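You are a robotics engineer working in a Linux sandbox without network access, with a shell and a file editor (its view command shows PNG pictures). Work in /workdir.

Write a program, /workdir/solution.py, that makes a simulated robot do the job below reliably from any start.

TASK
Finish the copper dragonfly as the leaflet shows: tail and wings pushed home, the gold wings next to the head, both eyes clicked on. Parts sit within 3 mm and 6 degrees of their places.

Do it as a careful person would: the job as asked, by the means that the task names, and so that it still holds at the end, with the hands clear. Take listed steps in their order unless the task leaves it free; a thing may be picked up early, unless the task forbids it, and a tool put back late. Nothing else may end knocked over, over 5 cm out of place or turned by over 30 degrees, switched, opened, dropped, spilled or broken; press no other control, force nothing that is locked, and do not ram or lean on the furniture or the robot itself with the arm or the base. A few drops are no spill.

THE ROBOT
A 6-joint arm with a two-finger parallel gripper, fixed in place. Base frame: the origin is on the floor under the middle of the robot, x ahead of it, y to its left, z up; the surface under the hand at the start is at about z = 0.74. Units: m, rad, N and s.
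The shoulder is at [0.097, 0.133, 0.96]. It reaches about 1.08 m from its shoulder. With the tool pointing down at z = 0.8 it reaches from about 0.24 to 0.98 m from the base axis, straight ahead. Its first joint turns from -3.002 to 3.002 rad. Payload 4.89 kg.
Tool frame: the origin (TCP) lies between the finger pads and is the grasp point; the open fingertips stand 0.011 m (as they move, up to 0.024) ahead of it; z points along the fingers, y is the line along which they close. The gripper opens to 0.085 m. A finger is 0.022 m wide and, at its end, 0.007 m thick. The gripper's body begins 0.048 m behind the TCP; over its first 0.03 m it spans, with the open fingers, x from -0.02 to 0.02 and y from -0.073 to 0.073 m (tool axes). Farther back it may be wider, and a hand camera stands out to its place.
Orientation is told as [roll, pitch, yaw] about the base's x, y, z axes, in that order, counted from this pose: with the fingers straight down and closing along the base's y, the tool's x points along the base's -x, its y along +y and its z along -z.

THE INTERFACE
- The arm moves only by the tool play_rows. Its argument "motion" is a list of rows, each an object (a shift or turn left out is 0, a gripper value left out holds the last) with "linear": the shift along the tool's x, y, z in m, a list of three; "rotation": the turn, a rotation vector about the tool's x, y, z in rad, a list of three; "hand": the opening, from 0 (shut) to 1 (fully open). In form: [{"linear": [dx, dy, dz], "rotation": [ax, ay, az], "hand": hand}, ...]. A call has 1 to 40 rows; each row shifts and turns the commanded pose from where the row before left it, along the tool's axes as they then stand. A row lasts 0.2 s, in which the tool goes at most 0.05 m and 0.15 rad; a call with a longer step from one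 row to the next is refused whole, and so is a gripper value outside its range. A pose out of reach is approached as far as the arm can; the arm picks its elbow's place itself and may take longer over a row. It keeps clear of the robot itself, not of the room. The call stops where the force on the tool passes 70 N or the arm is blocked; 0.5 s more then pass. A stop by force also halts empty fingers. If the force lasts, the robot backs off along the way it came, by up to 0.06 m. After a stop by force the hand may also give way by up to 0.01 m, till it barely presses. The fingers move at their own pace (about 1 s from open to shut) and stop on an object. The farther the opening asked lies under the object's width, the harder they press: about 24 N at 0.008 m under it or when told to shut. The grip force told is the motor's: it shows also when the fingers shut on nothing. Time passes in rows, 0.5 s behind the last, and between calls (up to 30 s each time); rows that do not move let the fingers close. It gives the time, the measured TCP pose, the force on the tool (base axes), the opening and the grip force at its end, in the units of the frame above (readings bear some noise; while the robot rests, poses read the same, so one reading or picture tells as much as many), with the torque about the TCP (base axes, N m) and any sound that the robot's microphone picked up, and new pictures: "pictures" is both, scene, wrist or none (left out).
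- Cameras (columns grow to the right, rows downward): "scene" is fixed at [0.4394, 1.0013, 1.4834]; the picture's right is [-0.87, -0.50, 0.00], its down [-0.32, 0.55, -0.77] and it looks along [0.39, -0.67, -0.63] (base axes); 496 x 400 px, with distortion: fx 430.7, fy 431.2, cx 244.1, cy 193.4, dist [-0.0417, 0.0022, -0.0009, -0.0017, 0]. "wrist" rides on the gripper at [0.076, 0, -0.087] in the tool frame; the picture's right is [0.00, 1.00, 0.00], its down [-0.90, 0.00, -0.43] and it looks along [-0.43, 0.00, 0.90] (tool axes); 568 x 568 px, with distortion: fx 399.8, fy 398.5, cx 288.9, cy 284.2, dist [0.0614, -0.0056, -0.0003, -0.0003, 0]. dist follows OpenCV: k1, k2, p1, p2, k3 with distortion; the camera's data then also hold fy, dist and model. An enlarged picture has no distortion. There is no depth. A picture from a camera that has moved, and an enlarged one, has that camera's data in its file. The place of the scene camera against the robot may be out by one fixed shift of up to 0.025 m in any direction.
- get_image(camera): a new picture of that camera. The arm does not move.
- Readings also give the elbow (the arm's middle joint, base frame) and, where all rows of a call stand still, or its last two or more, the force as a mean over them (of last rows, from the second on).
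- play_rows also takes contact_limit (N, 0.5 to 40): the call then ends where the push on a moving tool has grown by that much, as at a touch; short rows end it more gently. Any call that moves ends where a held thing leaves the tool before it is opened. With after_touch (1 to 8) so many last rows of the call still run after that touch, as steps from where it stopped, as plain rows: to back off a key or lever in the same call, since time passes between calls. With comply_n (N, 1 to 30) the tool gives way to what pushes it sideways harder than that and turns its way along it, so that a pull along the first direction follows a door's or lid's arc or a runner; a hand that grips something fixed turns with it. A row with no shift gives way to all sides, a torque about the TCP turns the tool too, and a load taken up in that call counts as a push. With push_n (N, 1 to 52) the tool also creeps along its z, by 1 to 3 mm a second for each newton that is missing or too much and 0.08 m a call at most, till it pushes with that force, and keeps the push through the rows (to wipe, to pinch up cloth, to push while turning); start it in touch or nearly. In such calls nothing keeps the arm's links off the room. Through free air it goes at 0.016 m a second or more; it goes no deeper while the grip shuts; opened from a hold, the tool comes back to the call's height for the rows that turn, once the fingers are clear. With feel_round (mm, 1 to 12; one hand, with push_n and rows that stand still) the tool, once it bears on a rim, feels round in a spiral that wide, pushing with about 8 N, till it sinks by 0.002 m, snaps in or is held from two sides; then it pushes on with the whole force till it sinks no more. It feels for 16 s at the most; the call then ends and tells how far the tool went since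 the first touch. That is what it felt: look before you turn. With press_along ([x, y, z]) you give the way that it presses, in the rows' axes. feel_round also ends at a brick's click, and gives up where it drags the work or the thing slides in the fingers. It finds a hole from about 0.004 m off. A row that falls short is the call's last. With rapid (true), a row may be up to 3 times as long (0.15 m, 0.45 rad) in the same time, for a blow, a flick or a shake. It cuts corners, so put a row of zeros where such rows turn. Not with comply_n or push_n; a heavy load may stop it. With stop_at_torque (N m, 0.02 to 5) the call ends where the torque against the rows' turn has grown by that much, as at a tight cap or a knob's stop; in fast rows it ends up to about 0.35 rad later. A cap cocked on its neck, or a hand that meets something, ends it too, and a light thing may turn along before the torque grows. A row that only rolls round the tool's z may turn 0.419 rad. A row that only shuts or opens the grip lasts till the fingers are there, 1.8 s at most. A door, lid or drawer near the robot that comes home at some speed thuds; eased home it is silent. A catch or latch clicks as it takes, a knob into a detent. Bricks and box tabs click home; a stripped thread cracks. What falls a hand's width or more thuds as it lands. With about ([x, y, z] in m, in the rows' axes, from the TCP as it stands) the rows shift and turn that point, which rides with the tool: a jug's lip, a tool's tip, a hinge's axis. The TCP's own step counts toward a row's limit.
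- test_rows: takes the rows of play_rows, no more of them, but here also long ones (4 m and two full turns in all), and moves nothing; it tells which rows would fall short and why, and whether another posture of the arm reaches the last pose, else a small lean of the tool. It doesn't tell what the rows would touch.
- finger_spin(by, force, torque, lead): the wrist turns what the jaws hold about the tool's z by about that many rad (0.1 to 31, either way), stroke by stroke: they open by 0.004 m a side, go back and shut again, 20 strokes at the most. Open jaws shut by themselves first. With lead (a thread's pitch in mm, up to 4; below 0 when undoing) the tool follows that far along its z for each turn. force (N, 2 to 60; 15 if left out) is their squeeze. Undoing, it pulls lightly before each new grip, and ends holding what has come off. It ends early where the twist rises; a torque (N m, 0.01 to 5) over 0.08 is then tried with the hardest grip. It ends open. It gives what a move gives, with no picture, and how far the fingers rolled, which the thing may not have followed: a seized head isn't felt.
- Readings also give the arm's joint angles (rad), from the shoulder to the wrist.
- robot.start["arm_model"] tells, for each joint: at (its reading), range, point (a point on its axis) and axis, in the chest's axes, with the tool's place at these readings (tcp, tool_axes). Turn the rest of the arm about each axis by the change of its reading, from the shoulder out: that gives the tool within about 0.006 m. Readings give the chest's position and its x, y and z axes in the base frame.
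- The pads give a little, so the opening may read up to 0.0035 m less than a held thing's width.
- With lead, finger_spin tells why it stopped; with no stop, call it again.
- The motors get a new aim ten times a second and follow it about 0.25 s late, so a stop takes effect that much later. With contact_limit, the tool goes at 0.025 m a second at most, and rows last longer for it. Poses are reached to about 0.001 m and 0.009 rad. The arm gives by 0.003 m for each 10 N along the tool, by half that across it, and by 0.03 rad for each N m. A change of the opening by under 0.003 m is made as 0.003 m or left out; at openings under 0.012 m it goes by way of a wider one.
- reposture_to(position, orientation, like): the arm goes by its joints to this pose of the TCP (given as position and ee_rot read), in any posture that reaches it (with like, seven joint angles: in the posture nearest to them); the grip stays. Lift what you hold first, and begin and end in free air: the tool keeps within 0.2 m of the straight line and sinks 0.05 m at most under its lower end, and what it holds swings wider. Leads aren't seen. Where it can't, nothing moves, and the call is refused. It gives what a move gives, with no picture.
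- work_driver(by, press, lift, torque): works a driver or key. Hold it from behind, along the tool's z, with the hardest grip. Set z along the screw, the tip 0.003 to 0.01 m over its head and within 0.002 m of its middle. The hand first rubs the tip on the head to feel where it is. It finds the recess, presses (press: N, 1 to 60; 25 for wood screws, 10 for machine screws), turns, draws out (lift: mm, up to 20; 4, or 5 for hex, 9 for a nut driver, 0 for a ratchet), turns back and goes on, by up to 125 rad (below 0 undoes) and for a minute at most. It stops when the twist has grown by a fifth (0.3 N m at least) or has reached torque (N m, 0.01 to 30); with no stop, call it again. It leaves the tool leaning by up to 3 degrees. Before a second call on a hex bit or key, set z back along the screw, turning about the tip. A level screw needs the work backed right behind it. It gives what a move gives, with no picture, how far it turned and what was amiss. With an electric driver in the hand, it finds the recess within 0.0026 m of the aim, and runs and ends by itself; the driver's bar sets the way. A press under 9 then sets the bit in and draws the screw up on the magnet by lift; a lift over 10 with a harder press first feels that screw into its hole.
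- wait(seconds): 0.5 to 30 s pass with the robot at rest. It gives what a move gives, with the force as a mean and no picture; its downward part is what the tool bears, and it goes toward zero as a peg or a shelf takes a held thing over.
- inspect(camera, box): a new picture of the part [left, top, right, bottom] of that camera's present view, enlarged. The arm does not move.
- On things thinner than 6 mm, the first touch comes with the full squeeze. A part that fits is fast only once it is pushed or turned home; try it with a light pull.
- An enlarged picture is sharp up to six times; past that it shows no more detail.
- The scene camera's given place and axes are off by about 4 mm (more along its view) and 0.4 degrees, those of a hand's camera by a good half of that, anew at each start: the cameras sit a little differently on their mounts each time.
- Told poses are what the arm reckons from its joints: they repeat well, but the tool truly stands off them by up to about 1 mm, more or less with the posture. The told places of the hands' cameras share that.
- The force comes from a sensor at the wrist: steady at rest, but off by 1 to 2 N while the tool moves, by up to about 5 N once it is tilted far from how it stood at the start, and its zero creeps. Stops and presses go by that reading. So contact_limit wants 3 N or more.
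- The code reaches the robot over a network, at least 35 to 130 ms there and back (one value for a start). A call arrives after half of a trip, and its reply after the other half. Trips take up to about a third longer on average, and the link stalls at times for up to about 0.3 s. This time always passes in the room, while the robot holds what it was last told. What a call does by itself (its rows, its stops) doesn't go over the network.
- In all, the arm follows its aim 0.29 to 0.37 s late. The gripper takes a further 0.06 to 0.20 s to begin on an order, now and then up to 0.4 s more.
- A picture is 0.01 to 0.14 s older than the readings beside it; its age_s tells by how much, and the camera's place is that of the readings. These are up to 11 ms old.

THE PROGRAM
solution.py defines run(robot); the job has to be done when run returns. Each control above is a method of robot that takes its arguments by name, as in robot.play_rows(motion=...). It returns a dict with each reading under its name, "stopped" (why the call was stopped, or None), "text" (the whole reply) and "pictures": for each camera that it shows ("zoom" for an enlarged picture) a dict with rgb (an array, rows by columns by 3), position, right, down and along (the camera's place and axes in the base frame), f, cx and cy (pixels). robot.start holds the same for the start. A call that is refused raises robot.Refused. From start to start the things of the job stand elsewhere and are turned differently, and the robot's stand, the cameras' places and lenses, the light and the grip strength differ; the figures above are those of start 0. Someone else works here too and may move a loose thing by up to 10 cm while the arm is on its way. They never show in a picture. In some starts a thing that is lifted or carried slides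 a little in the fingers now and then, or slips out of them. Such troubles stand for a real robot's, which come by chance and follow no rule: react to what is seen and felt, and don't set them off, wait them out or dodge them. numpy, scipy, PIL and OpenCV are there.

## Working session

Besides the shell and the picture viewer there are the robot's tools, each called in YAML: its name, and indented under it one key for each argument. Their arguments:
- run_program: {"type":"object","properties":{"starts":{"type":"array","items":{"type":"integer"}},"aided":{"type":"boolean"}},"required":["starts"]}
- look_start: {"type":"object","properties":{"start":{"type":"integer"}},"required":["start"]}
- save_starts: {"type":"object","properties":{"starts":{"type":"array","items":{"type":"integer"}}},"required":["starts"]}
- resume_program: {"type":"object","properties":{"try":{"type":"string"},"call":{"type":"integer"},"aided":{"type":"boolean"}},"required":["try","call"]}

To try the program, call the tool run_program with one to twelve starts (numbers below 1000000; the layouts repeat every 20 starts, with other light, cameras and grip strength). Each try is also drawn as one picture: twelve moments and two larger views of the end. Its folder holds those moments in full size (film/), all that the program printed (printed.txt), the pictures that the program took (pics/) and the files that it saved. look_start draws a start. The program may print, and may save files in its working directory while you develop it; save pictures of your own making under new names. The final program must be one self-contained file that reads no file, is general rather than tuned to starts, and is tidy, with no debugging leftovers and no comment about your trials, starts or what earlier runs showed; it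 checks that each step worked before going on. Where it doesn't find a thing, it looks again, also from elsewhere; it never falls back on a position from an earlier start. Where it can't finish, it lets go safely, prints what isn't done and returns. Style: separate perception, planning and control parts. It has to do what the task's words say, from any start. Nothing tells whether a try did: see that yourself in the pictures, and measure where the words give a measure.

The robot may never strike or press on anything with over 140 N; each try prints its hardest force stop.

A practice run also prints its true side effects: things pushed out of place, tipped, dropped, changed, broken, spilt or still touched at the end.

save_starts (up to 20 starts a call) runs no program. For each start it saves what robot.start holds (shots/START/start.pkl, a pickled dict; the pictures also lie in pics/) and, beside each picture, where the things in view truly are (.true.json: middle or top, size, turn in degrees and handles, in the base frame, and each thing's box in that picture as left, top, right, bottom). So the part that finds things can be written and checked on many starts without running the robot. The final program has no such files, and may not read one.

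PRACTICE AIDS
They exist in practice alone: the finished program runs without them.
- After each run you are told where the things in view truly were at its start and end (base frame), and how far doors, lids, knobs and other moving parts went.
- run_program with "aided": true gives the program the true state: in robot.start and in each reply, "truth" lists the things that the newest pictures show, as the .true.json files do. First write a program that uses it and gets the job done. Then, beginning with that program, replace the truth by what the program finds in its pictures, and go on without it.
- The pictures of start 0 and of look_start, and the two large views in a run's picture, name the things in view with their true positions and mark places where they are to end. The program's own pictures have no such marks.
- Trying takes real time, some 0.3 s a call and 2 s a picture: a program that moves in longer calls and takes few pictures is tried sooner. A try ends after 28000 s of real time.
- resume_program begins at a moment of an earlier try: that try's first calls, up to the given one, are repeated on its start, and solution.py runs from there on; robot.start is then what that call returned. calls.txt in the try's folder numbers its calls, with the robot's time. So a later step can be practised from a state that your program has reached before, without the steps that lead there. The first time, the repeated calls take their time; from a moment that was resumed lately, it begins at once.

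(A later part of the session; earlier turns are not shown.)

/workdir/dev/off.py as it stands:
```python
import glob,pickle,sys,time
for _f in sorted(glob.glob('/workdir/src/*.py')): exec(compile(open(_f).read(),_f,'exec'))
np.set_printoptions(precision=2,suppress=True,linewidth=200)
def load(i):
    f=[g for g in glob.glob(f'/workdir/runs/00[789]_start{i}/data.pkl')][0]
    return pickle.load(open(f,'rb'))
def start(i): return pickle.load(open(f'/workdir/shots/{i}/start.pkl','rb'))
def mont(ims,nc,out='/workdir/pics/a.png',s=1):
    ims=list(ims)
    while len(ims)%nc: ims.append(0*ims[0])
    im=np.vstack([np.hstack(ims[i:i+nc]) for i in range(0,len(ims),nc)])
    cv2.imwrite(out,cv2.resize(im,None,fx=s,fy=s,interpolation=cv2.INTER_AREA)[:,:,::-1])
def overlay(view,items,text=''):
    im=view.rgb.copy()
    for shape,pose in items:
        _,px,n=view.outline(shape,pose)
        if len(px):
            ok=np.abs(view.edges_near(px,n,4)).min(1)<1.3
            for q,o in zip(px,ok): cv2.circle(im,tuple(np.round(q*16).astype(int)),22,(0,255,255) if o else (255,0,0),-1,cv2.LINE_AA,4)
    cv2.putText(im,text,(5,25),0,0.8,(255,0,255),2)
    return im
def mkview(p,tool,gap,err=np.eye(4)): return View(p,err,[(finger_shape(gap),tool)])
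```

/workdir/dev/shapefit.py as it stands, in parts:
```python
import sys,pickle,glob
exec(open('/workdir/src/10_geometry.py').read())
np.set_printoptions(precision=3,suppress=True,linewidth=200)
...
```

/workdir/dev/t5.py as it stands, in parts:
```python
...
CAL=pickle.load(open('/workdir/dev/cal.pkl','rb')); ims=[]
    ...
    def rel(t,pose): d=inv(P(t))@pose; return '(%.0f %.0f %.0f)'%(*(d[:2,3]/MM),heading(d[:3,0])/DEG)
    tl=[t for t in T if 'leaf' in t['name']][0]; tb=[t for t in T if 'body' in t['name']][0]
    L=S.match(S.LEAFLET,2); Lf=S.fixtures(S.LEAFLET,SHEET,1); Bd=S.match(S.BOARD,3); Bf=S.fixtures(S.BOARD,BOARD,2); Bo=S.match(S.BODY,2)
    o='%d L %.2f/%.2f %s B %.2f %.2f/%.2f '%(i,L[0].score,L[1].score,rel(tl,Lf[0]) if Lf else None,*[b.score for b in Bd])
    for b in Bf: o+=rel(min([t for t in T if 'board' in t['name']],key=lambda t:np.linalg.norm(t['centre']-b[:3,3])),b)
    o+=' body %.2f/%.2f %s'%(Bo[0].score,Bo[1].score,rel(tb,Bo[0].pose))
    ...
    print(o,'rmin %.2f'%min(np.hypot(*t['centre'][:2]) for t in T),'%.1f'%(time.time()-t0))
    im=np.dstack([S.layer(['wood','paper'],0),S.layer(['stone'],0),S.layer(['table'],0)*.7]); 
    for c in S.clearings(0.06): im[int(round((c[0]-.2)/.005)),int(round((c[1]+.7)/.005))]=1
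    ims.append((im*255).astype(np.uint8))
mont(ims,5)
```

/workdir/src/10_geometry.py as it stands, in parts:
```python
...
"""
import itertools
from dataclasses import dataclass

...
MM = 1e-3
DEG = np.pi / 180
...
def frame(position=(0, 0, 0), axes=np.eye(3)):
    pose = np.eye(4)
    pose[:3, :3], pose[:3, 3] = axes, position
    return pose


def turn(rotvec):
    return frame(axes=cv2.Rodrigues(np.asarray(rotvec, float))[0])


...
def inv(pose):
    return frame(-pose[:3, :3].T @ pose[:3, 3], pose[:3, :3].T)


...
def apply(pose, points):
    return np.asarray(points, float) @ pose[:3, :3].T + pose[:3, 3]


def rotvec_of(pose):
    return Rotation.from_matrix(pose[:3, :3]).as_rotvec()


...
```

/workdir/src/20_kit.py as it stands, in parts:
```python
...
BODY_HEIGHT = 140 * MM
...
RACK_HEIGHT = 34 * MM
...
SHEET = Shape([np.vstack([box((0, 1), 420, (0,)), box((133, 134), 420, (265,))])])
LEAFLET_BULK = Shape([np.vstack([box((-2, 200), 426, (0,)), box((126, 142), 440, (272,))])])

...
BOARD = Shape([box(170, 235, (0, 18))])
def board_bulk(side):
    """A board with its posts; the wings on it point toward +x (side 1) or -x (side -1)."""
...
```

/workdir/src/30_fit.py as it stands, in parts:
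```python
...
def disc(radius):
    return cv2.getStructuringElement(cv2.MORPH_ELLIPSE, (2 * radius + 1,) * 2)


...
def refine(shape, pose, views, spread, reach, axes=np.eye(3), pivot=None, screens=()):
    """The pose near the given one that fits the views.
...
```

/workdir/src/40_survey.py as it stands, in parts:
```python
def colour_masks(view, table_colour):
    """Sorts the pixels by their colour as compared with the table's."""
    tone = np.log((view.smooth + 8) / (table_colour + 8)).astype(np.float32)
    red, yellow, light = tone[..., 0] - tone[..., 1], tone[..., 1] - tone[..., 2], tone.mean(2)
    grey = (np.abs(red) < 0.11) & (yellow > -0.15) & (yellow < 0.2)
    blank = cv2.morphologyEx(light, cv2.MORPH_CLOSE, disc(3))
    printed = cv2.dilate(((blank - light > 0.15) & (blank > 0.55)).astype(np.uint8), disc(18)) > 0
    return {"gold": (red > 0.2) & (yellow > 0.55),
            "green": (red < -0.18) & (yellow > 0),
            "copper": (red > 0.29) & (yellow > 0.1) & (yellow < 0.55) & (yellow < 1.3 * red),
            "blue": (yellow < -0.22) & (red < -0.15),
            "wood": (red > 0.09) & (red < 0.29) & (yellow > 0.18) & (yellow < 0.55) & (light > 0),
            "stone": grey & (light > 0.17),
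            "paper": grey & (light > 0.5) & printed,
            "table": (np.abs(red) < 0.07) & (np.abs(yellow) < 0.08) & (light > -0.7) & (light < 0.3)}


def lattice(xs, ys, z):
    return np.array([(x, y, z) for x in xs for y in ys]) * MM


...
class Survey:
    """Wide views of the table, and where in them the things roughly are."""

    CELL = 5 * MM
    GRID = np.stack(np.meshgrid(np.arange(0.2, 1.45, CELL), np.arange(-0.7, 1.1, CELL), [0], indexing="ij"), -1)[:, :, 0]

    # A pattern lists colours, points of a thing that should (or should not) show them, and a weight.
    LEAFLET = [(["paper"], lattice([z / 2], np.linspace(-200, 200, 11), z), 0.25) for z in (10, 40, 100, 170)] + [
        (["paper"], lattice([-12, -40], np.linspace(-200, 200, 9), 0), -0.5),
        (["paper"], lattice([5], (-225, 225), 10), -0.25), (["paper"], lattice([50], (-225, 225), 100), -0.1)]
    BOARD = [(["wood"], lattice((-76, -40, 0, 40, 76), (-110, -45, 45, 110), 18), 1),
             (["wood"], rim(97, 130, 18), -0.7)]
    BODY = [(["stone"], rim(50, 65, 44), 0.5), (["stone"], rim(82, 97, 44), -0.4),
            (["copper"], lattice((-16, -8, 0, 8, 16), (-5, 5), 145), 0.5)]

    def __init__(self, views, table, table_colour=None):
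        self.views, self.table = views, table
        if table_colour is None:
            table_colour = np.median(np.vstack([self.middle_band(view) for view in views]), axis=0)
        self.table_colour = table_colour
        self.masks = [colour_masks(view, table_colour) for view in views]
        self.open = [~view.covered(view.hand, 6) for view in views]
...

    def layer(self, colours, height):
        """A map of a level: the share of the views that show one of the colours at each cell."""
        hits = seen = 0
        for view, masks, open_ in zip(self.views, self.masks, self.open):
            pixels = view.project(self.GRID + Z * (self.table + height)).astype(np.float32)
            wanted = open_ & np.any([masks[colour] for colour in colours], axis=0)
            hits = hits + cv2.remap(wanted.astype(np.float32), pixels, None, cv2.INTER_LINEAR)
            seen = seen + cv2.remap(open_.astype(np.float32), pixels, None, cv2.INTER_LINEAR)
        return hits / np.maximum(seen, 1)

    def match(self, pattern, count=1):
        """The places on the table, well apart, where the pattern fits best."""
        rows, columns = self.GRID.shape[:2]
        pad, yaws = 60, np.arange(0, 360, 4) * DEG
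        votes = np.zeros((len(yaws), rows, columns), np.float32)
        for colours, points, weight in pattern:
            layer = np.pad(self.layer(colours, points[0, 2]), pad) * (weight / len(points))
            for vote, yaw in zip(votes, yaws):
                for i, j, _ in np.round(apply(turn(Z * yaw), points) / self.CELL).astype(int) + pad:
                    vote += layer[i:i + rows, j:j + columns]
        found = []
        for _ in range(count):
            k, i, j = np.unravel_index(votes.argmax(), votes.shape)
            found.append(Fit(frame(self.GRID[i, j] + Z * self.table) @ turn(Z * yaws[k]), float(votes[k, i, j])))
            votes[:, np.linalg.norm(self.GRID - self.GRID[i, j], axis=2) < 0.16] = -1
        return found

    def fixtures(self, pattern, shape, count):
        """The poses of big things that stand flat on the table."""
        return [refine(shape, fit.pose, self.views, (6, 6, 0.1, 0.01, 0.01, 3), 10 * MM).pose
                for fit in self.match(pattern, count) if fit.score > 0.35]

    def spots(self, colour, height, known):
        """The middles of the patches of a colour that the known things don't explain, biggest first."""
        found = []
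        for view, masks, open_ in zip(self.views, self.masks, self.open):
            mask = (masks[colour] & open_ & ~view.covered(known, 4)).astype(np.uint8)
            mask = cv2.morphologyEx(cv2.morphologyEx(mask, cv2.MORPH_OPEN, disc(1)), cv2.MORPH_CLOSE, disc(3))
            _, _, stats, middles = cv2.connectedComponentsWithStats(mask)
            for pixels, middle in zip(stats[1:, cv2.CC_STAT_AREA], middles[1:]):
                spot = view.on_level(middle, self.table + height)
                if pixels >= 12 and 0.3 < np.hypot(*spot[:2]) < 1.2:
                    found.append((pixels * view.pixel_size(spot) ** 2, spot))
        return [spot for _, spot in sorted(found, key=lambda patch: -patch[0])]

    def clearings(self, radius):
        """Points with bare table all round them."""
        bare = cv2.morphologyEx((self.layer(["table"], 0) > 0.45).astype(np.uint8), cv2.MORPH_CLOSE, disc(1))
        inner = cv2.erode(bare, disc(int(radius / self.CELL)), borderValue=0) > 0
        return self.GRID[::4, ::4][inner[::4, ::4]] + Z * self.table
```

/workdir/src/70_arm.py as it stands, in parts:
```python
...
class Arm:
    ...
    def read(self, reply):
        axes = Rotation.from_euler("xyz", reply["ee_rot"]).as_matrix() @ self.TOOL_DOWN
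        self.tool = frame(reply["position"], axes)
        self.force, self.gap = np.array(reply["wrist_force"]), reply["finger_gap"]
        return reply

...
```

View /workdir/pics/a.png

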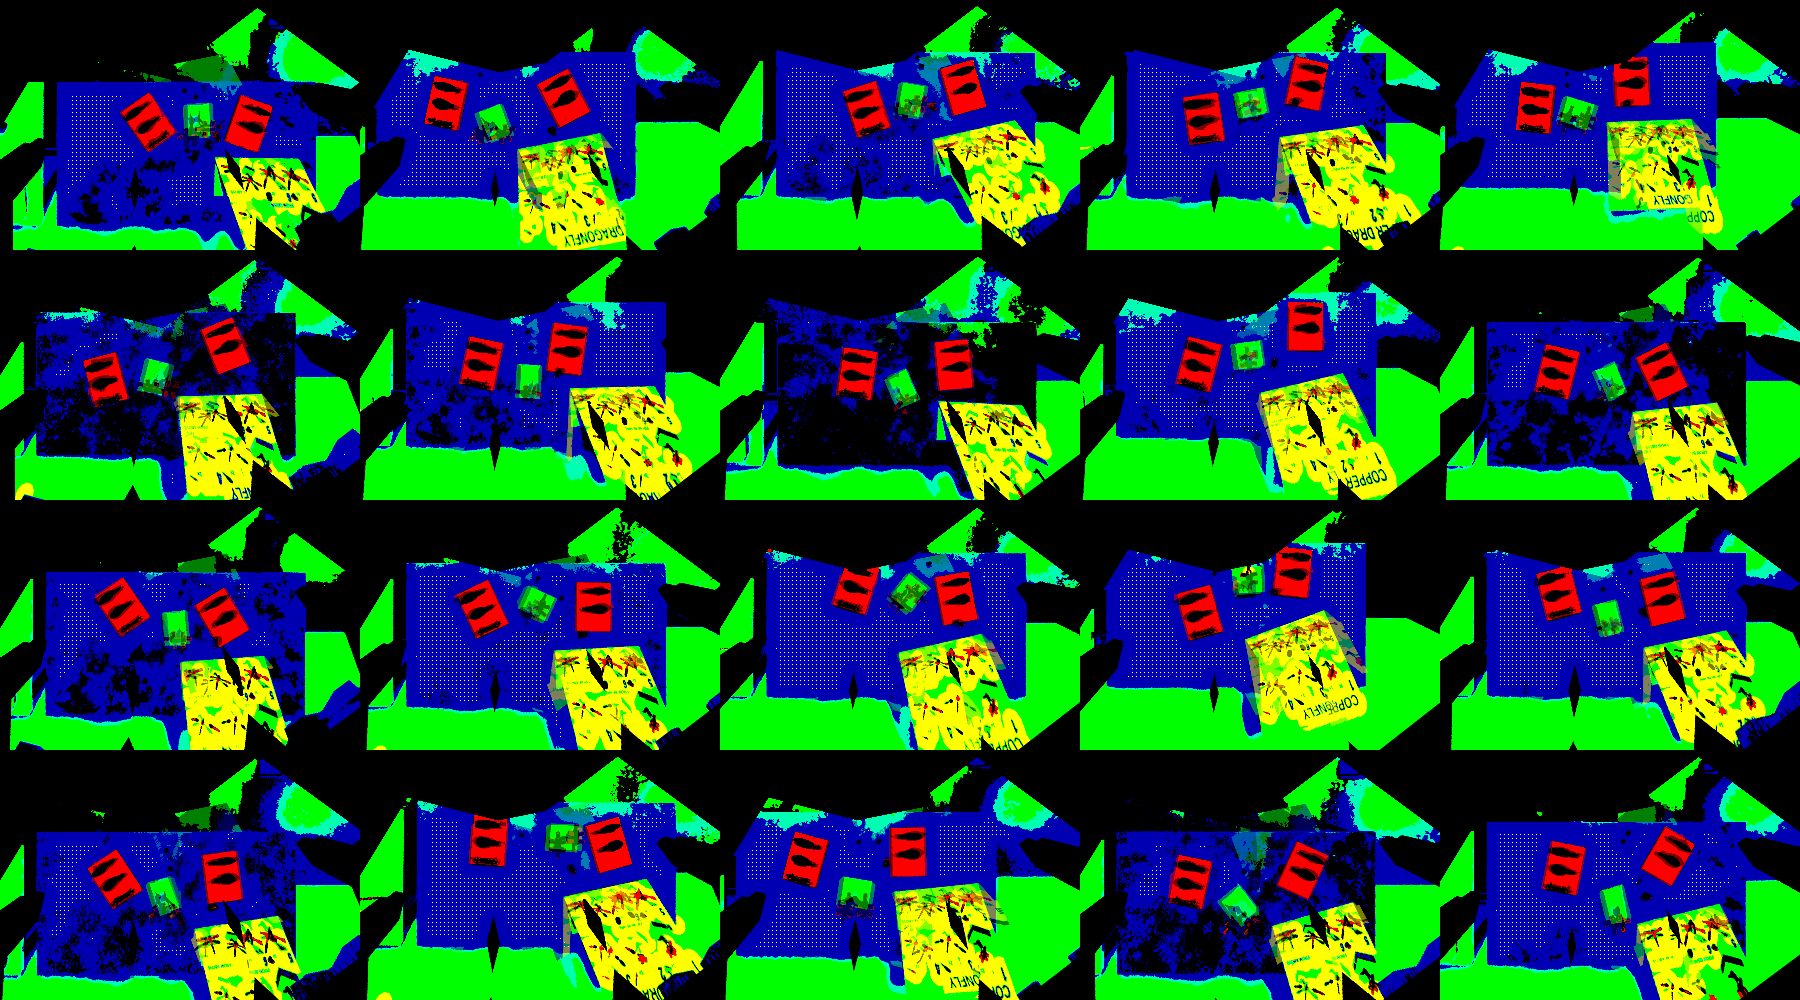

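```bash
cd /workdir && python3 - <<'E'
s=open('/workdir/src/40_survey.py').read()
s=s.replace('''    return {"gold"''','''    paper = cv2.morphologyEx((grey & (light > 0.5) & printed).astype(np.uint8), cv2.MORPH_CLOSE, disc(6)) > 0
    return {"gold"''')
s=s.replace('''            "paper": grey & (light > 0.5) & printed,
            "table": (np.abs(red) < 0.07) & (np.abs(yellow) < 0.08) & (light > -0.7) & (light < 0.3)}''','''            "paper": paper,
            "table": (red > -0.15) & (red < 0.08) & (yellow > -0.17) & (yellow < 0.1) & (light < 0.35)}''')
s=s.replace('''        (["paper"], lattice([-12, -40], np.linspace(-200, 200, 9), 0), -0.5),
        (["paper"], lattice([5], (-225, 225), 10), -0.25), (["paper"], lattice([50], (-225, 225), 100), -0.1)]''','''        (["paper"], lattice([-12, -40], np.linspace(-200, 200, 9), 0), -0.5)] + [
        (["paper"], lattice([z / 2], (-260, -225, 225, 260), z), -0.15) for z in (10, 100, 170)]''')
s=s.replace('["paper"]','"paper"').replace('["wood"]','"wood"').replace('["stone"]','"stone"').replace('["copper"]','"copper"').replace('["table"]','"table"')
s=s.replace('''    def layer(self, colours, height):
        """A map of a level: the share of the views that show one of the colours at each cell."""''','''    def layer(self, colour, height):
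        """A map of a level: the share of the views that show the colour at each cell."""''')
s=s.replace('''            wanted = open_ & np.any([masks[colour] for colour in colours], axis=0)
            hits = hits + cv2.remap(wanted.astype''','''            hits = hits + cv2.remap((open_ & masks[colour]).astype''')
s=s.replace("for colours, points, weight in pattern","for colour, points, weight in pattern").replace("self.layer(colours,","self.layer(colour,")
s=s.replace("# A pattern lists colours, points of a thing that should (or should not) show them, and a weight.","# A pattern's rows: a colour, points on one level that should (or should not) show it, and a weight.")
open('/workdir/src/40_survey.py','w').write(s)
s=open('/workdir/dev/t5.py').read()
s=s.replace("S.layer(['wood','paper'],0)","np.maximum(S.layer('wood',0),S.layer('paper',0))").replace("['stone']","'stone'").replace("['table']","'table'")
open('/workdir/dev/t5.py','w').write(s)
E
python3 dev/t5.py | cut -c1-32 | paste - - - -
```

```text
0 L 0.57/0.50 (0 -94 90) B 1.00 	1 L 0.69/0.64 (221 8 167) B 1.00	2 L 0.71/0.62 (3 -96 90) B 1.00 	3 L 0.72/0.59 (1 -94 90) B 0.95 
4 L 0.67/0.55 (1 -78 90) B 0.87 	5 L 0.74/0.69 (196 34 -179) B 1.	6 L 0.72/0.55 (4 -94 90) B 0.98 	7 L 0.73/0.53 (-3 -95 90) B 1.00
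8 L 0.74/0.71 (2 -94 90) B 1.00 	9 L 0.73/0.68 (-0 -94 90) B 1.00	10 L 0.74/0.70 (208 38 -177) B 1	11 L 0.70/0.67 (2 -91 90) B 1.00
12 L 0.67/0.67 (1 -92 90) B 0.99	13 L 0.83/0.62 (1 -94 90) B 0.90	14 L 0.66/0.59 (1 -95 90) B 1.00	15 L 0.67/0.64 (0 -96 90) B 1.00
16 L 0.76/0.62 (2 -94 90) B 1.00	17 L 0.72/0.64 (201 67 176) B 1.	18 L 0.66/0.66 (1 -99 90) B 1.00	19 L 0.77/0.70 (196 41 -179) B 1
```

```bash
cd /workdir && python3 - <<'E'
s=open('/workdir/src/40_survey.py').read()
s=s.replace('''    def match(self, pattern, count=1):
        """The places on the table, well apart, where the pattern fits best."""
        rows, columns = self.GRID.shape[:2]
        pad, yaws = 60, np.arange(0, 360, 4) * DEG''','''    def match(self, pattern, count, turned_by=90):
        """The places on the table, well apart, where the pattern fits best."""
        rows, columns = self.GRID.shape[:2]
        pad, yaws = 60, np.arange(-turned_by, turned_by, 2) * DEG''')
a=s.index("    def fixtures("); b=s.index("    def spots(")
s=s[:a]+'''    def fixtures(self, pattern, shape, count, turned_by=90):
        """The poses of big things that stand flat on the table, fitted to their colour's border."""
        views = [copy.copy(view) for view in self.views]
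        for view, masks in zip(views, self.masks):
            view.smooth = cv2.GaussianBlur(np.dstack([masks[pattern[0][0]]] * 3) * np.float32(255), (0, 0), 1.2)
        return [refine(shape, fit.pose, views, (6, 6, 0.1, 0.01, 0.01, 3), 15 * MM).pose
                for fit in self.match(pattern, count, turned_by) if fit.score > 0.35]

    def leaflets(self):
        """The leaflet, which faces the robot's side of the table."""
        return [(LEAFLET_BULK, pose) for pose in self.fixtures(self.LEAFLET, SHEET, 1, turned_by=50)]

    def boards(self, before):
        """The boards. The gold wing on one tells where its posts are; else they are as before."""
        gold, found = self.GRID[self.layer("gold", RACK_HEIGHT) > 0.5], []
        for pose in self.fixtures(self.BOARD, BOARD, 2):
            blade = apply(inv(pose), gold)[:, :2]
            blade = blade[(np.abs(blade) < BOARD.corners.max(0)[:2]).all(1)]
            if before:
                bulk, old = min(before, key=lambda board: distance(board[1], pose))
                flipped = old[:3, 0] @ pose[:3, 0] < 0
            elif len(blade) > 30:
                x, y = np.median(blade, axis=0)
                bulk, flipped = board_bulk(-1 if x * y > 0 else 1), y > 0
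            else:
                bulk, flipped = BOARD, False
            found.append((bulk, pose @ turn(Z * np.pi * flipped)))
        return found

    def bodies(self):
        return [frame(Z * BODY_HEIGHT) @ fit.pose for fit in self.match(self.BODY, 2)]

'''+s[b:]
open('/workdir/src/40_survey.py','w').write(s)
s=open('/workdir/src/10_geometry.py').read()
s=s.replace("import itertools\nfrom dataclasses import dataclass","import copy\nimport itertools\nfrom dataclasses import dataclass\nfrom functools import cached_property, lru_cache")
s=s.replace('''def rotvec_of(pose):''','''def distance(a, b):
    return np.linalg.norm(a[:3, 3] - b[:3, 3])


def rotvec_of(pose):''')
open('/workdir/src/10_geometry.py','w').write(s)
s=open('/workdir/dev/t5.py').read()
s=s.replace("S.match(S.LEAFLET,2)","S.match(S.LEAFLET,2,50)").replace("S.fixtures(S.LEAFLET,SHEET,1)","S.fixtures(S.LEAFLET,SHEET,1,50)").replace("Bf=S.fixtures(S.BOARD,BOARD,2)","BB=S.boards([]); Bf=[b[1] for b in BB]")
s=s.replace("    for b in Bf: o+=rel(","    for sh,b in BB: o+=str(len(sh.solids))+rel(")
s=s.replace("mont(ims,5)","").replace("    ims.append((im*255).astype(np.uint8))","""    if i in (3,4,12):
        for tag,p,t,g in log[7:]:
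            if 'head' in tag['name'] or 'tail' in tag['name']: ims.append(overlay(mkview(p,t,g,CAL[i]),BB))
        ims.append(overlay(S.views[2],BB+S.leaflets()))""")+"mont(ims,3,s=.8)\n"
open('/workdir/dev/t5.py','w').write(s)
E
python3 dev/t5.py | cut -c1-160
```

```text
0 L 0.57/0.46 (0 -92 90) B 1.00 0.99/0.36 6(0 -2 -0)7(-2 -1 -0) body 0.74/0.50 (-3 -4 -98) go:bbaa gr:bbaa... co:..a.a.bb bl:baba rmin 0.69 1.8
1 L 0.64/0.56 (19 -10 63) B 1.00 0.90/0.40 6(2 -3 1)7(2 -3 -0) body 0.88/0.49 (-1 7 88) go:baa gr:baa.. co:a.bb....... bl:b.. rmin 0.54 1.9
2 L 0.71/0.59 (2 -94 91) B 1.00 0.93/0.36 6(2 -2 -0)7(1 -3 -0) body 0.83/0.50 (-2 -8 92) go:bba. gr:bbaa. co:..aa.bb bl:abb rmin 0.56 1.9
3 L 0.72/0.60 (1 -93 90) B 0.95 0.92/0.36 6(-1 -1 -0)7(-1 -2 -0) body 0.97/0.50 (2 8 -91) go:bbaa gr:aabb. co:.aa.bb. bl:aba rmin 0.58 1.8
4 L 0.68/0.45 (-4 -78 87) B 0.90 0.85/0.35 7(0 -1 -0)6(1 -1 -0) body 0.91/0.50 (-2 -2 87) go:aabb gr:aabb. co:.abba bl:aba rmin 0.57 1.9
5 L 0.69/0.51 (1 -92 90) B 1.00 0.85/0.43 6(0 -1 -0)7(1 -0 -0) body 0.82/0.47 (3 -5 86) go:aabb gr:baab.. co:aabb... bl:aabba rmin 0.62 1.7
6 L 0.74/0.58 (4 -93 90) B 0.98 0.88/0.35 6(2 -0 -0)7(2 0 0) body 0.84/0.47 (2 -6 -85) go:bbaa gr:baba. co:aa.bb... bl:bbaaba rmin 0.62 1.7
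7 L 0.73/0.54 (-4 -94 90) B 1.00 0.89/0.38 6(-3 -2 0)7(-2 -1 -0) body 0.90/0.50 (-5 -6 87) go:bbaa gr:bbaa. co:..aabb... bl:babba rmin 0.64 1.6
8 L 0.74/0.53 (2 -93 90) B 1.00 0.88/0.43 6(1 -0 0)7(1 -2 -1) body 0.98/0.52 (-2 3 -100) go:bbaa gr:baba.. co:aabb... bl:a rmin 0.50 1.8
9 L 0.75/0.49 (-1 -94 90) B 1.00 0.90/0.43 6(-2 -2 0)7(-2 -2 0) body 0.93/0.50 (-3 -2 88) go:bbaa gr:bbaa.. co:..aabb. bl:baabb rmin 0.66 1.5
10 L 0.70/0.48 (6 -90 90) B 1.00 1.00/0.33 6(3 -2 -0)7(2 -2 -0) body 0.85/0.50 (2 -7 -91) go:bbaa gr:bbaa. co:..aabb. bl:abab rmin 0.64 1.8
11 L 0.70/0.50 (1 -90 90) B 1.00 0.97/0.48 6(0 2 0)7(2 0 0) body 0.95/0.58 (-2 -3 96) go:bbaa gr:bbaa.. co:..aabb bl:baab rmin 0.62 1.9
12 L 0.67/0.52 (1 -91 90) B 0.99 0.73/0.51 6(-0 0 0)1(-0 -0 -180) body 0.83/0.57 (2 3 -96) go:aab gr:bbaa. co:.aa.bb. bl:aab rmin 0.54 1.8
13 L 0.84/0.57 (1 -93 90) B 0.91 0.90/0.38 7(0 -0 -0)6(0 0 0) body 0.91/0.44 (0 5 86) go:baba gr:aabb.. co:.aabb bl:bb rmin 0.55 1.8
14 L 0.66/0.57 (1 -94 90) B 1.00 0.90/0.44 6(-1 -1 -0)7(-1 -1 -0) body 0.96/0.53 (-0 3 -86) go:baa. gr:bbaa.. co:a.abb... bl:aabab rmin 0.60 1.9
15 L 0.67/0.48 (-0 -94 90) B 1.00 0.94/0.47 6(-0 -4 0)7(-2 -3 1) body 0.86/0.50 (-3 -3 90) go:baab gr:bbaa.. co:.aa.bb. bl:abbaab rmin 0.71 1.4
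16 L 0.76/0.62 (2 -93 91) B 1.00 0.85/0.50 6(-0 -1 -0)7(-2 -3 -0) body 0.88/0.60 (4 8 -91) go:bab gr:bbaa co:..aa.bb bl:bbb rmin 0.54 1.6
17 L 0.64/0.50 (12 38 38) B 1.00 0.90/0.45 6(2 -1 0)7(3 -2 -0) body 0.90/0.49 (0 -15 85) go:aab. gr:aab.. co:.abbb...... bl:bbaba. rmin 0.66 1.4
18 L 0.70/0.43 (1 -95 91) B 1.00 0.85/0.33 6(2 -5 0)7(0 -6 0) body 0.85/0.57 (4 -3 92) go:bbaa gr:bbaa.. co:.aa.bb bl:abab rmin 0.73 1.6
19 L 0.70/0.43 (-2 -82 89) B 1.00 0.90/0.36 6(2 -3 -0)7(-0 -3 -0) body 0.79/0.51 (2 5 -86) go:bbaa gr:bbaa. co:..aabb.. bl:abba rmin 0.66 1.6
```

View /workdir/pics/a.png

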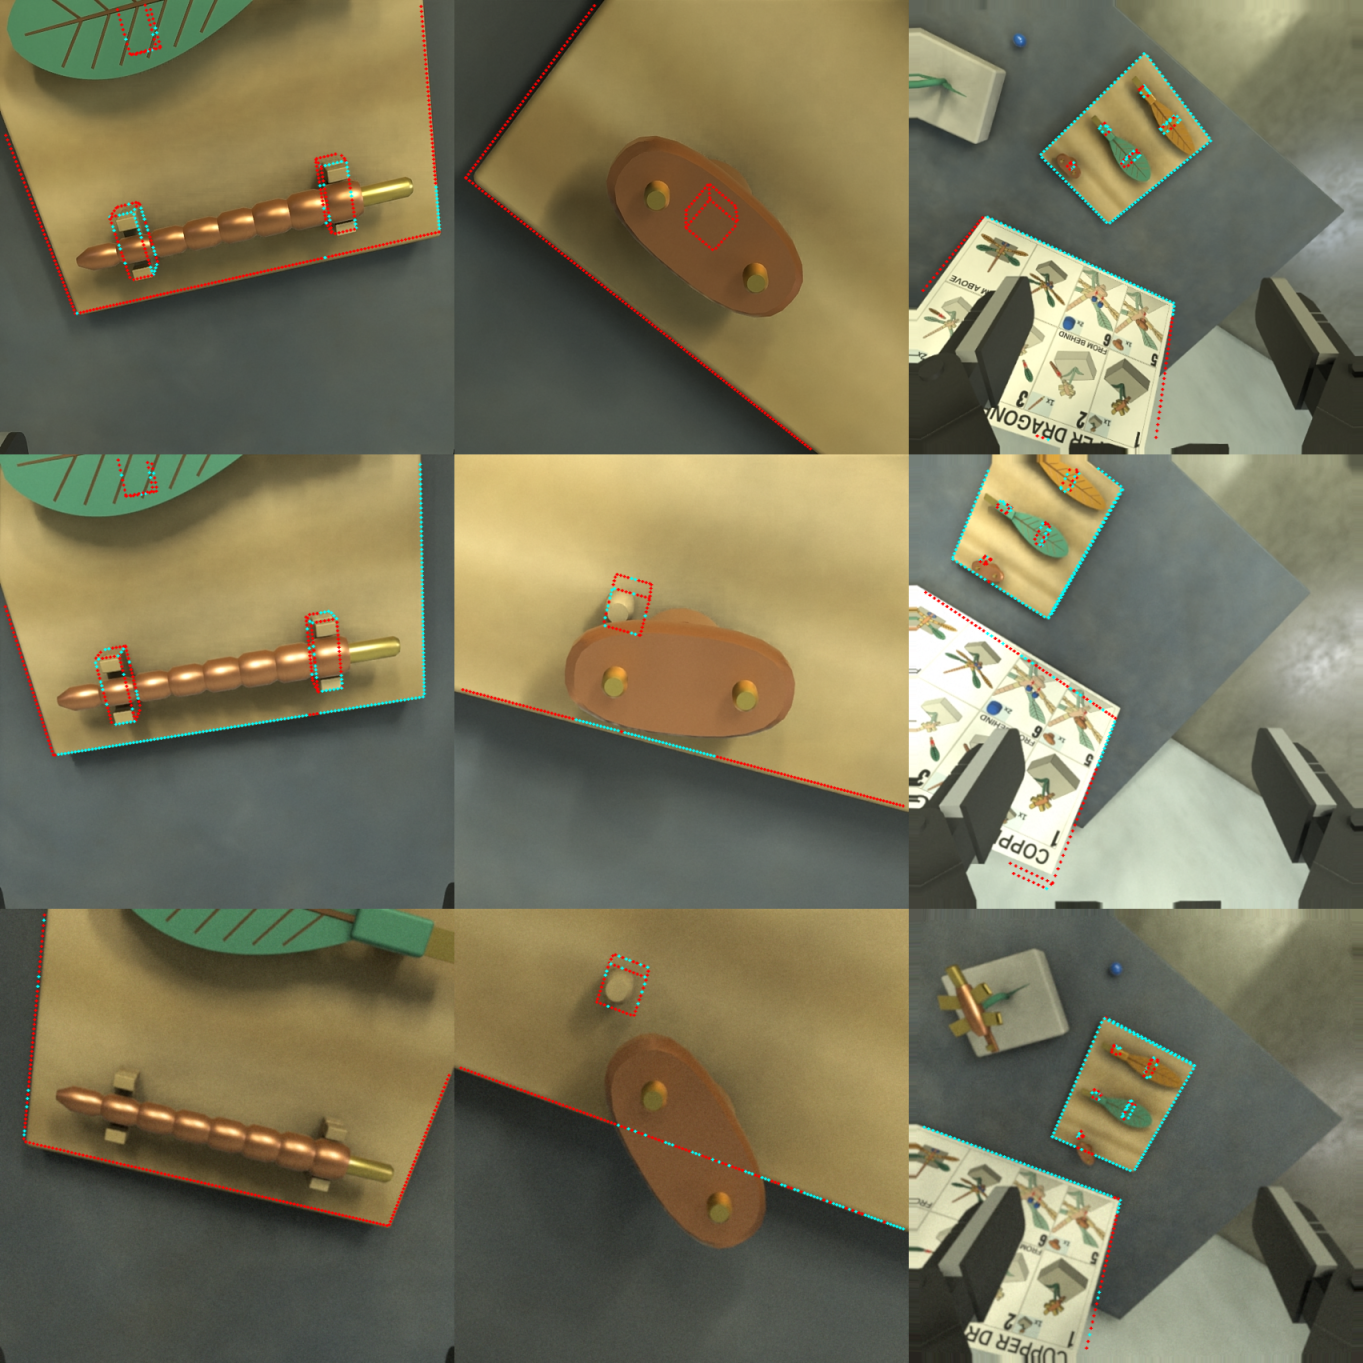

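```bash
cd /workdir && cat > /tmp/a.py <<'E'
exec(open('/workdir/dev/off.py').read())
ims=[]
for i in (1,17,4,19):
    T,log=load(i)
    S=Survey([mkview(p,t,g) for tag,p,t,g in log[:3]],0.74)
    tl=[t for t in T if 'leaf' in t['name']][0]; L=frame([*tl['centre'][:2],.74])@turn(Z*tl['yaw']*DEG)@frame((0,-.095,0))@turn(Z*np.pi/2)
    for c,pts,w in S.LEAFLET:
        lay=S.layer(c,pts[0,2]); q=apply(L,pts); ij=np.round((q[:,:2]-(.2,-.7))/.005).astype(int); print(round(float(lay[ij[:,0],ij[:,1]].mean()),2),end=' ')
    print()
    for v,m in list(zip(S.views,S.masks))[1:]:
        im=overlay(v,[(SHEET,L)]); im[m['paper']]=im[m['paper']]*(1,0.5,0.5); ims.append(im)
mont(ims,4,s=.7)
E
python3 /tmp/a.py
```

```text
0.35 0.45 0.82 0.55 0.0 0.0 0.0 0.0 
0.48 0.57 0.76 0.45 0.0 0.0 0.0 0.0 
0.36 0.65 1.0 0.53 0.0 0.0 0.0 0.0 
0.57 0.63 0.9 0.36 0.0 0.0 0.0 0.0 
```

View /workdir/pics/a.png

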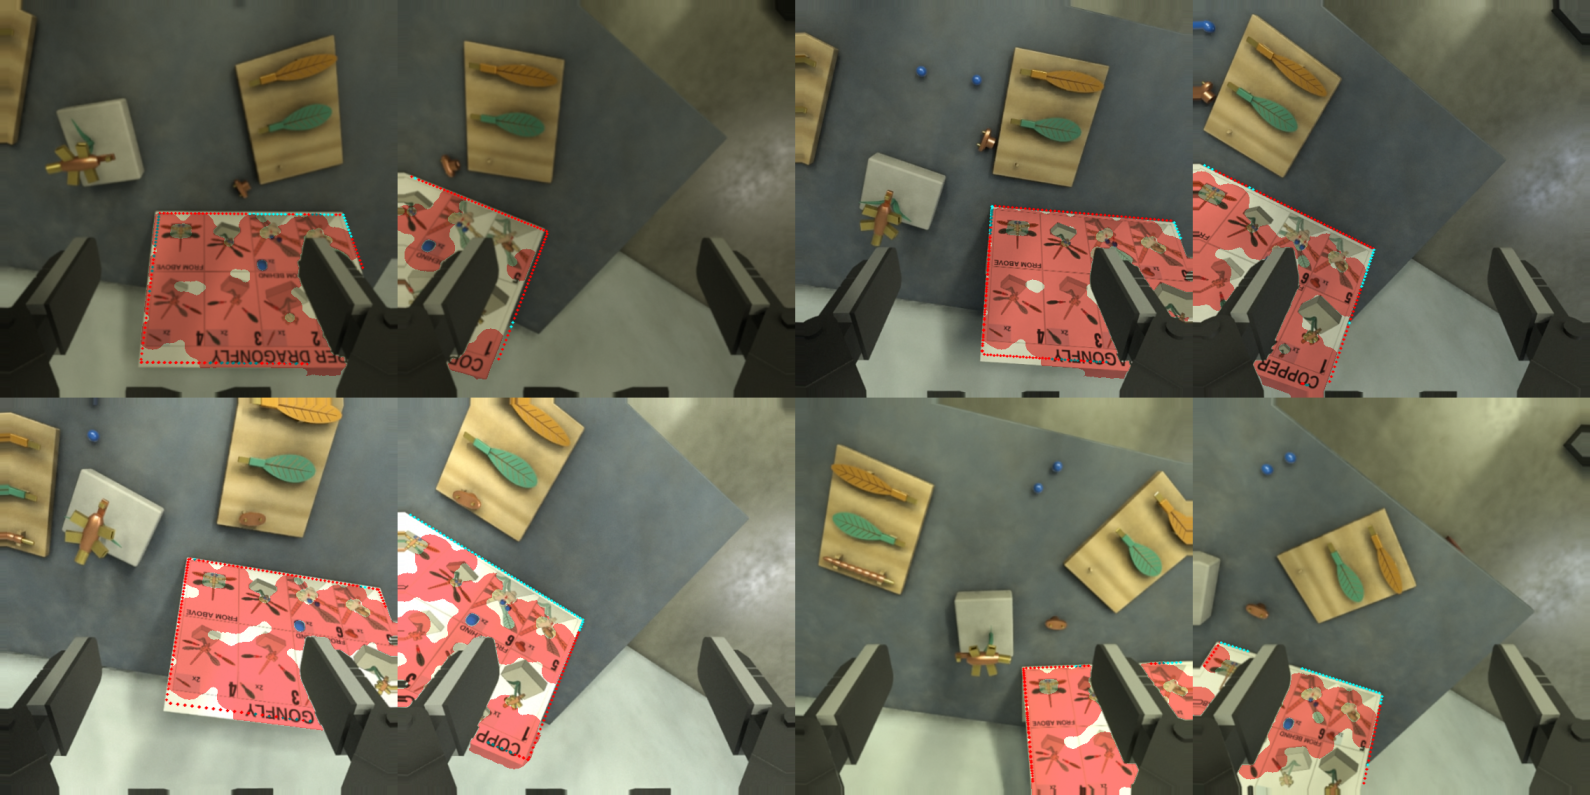

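```bash
cd /workdir && python3 - <<'E'
s=open('/workdir/src/40_survey.py').read()
s=s.replace("((blank - light > 0.15) & (blank > 0.55)).astype(np.uint8), disc(18))","(grey & (blank - light > 0.08) & (blank > 0.4)).astype(np.uint8), disc(32))")
s=s.replace("(grey & (light > 0.5) & printed).astype(np.uint8), cv2.MORPH_CLOSE, disc(6))","(grey & (light > 0.28) & printed).astype(np.uint8), cv2.MORPH_CLOSE, disc(8))")
s=s.replace('''        (["paper"], lattice([-12''','''XX''')
s=s.replace('''("paper", lattice([-12, -40], np.linspace(-200, 200, 9), 0), -0.5)''','''("table", lattice([-12, -30], np.linspace(-200, 200, 9), 0), 0.5)''')
open('/workdir/src/40_survey.py','w').write(s)
E
sed -i 's/box((126, 142), 440, (272,))/box((126, 175), 440, (278,))/; s/box((-2, 200), 426, (0,))/box((-4, 200), 430, (0,))/' src/20_kit.py
python3 dev/t5.py | cut -c1-28 | paste - - - -
```

```text
0 L 1.18/1.08 (24 -94 90) B 	1 L 1.39/1.05 (3 -96 90) B 1	2 L 1.32/1.13 (-109 -97 90) 	3 L 1.34/1.12 (1 -94 90) B 0
4 L 1.44/1.04 (1 -94 90) B 0	5 L 1.32/0.96 (2 -94 90) B 1	6 L 1.29/1.08 (4 -95 90) B 0	7 L 1.28/1.02 (-76 -95 90) B
8 L 1.41/1.02 (3 -94 90) B 1	9 L 1.33/1.04 (1 -95 90) B 1	10 L 1.34/1.03 (7 -93 90) B 	11 L 1.30/1.04 (4 -91 90) B 
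12 L 1.39/1.04 (2 -93 90) B 	13 L 1.45/1.05 (1 -94 90) B 	14 L 1.27/1.16 (1 -96 90) B 	15 L 1.25/1.02 (1 -96 90) B 
16 L 1.33/1.20 (2 -95 90) B 	17 L 1.38/0.99 (2 -96 90) B 	18 L 1.31/1.02 (1 -99 90) B 	19 L 1.33/1.01 (1 -97 90) B 
```

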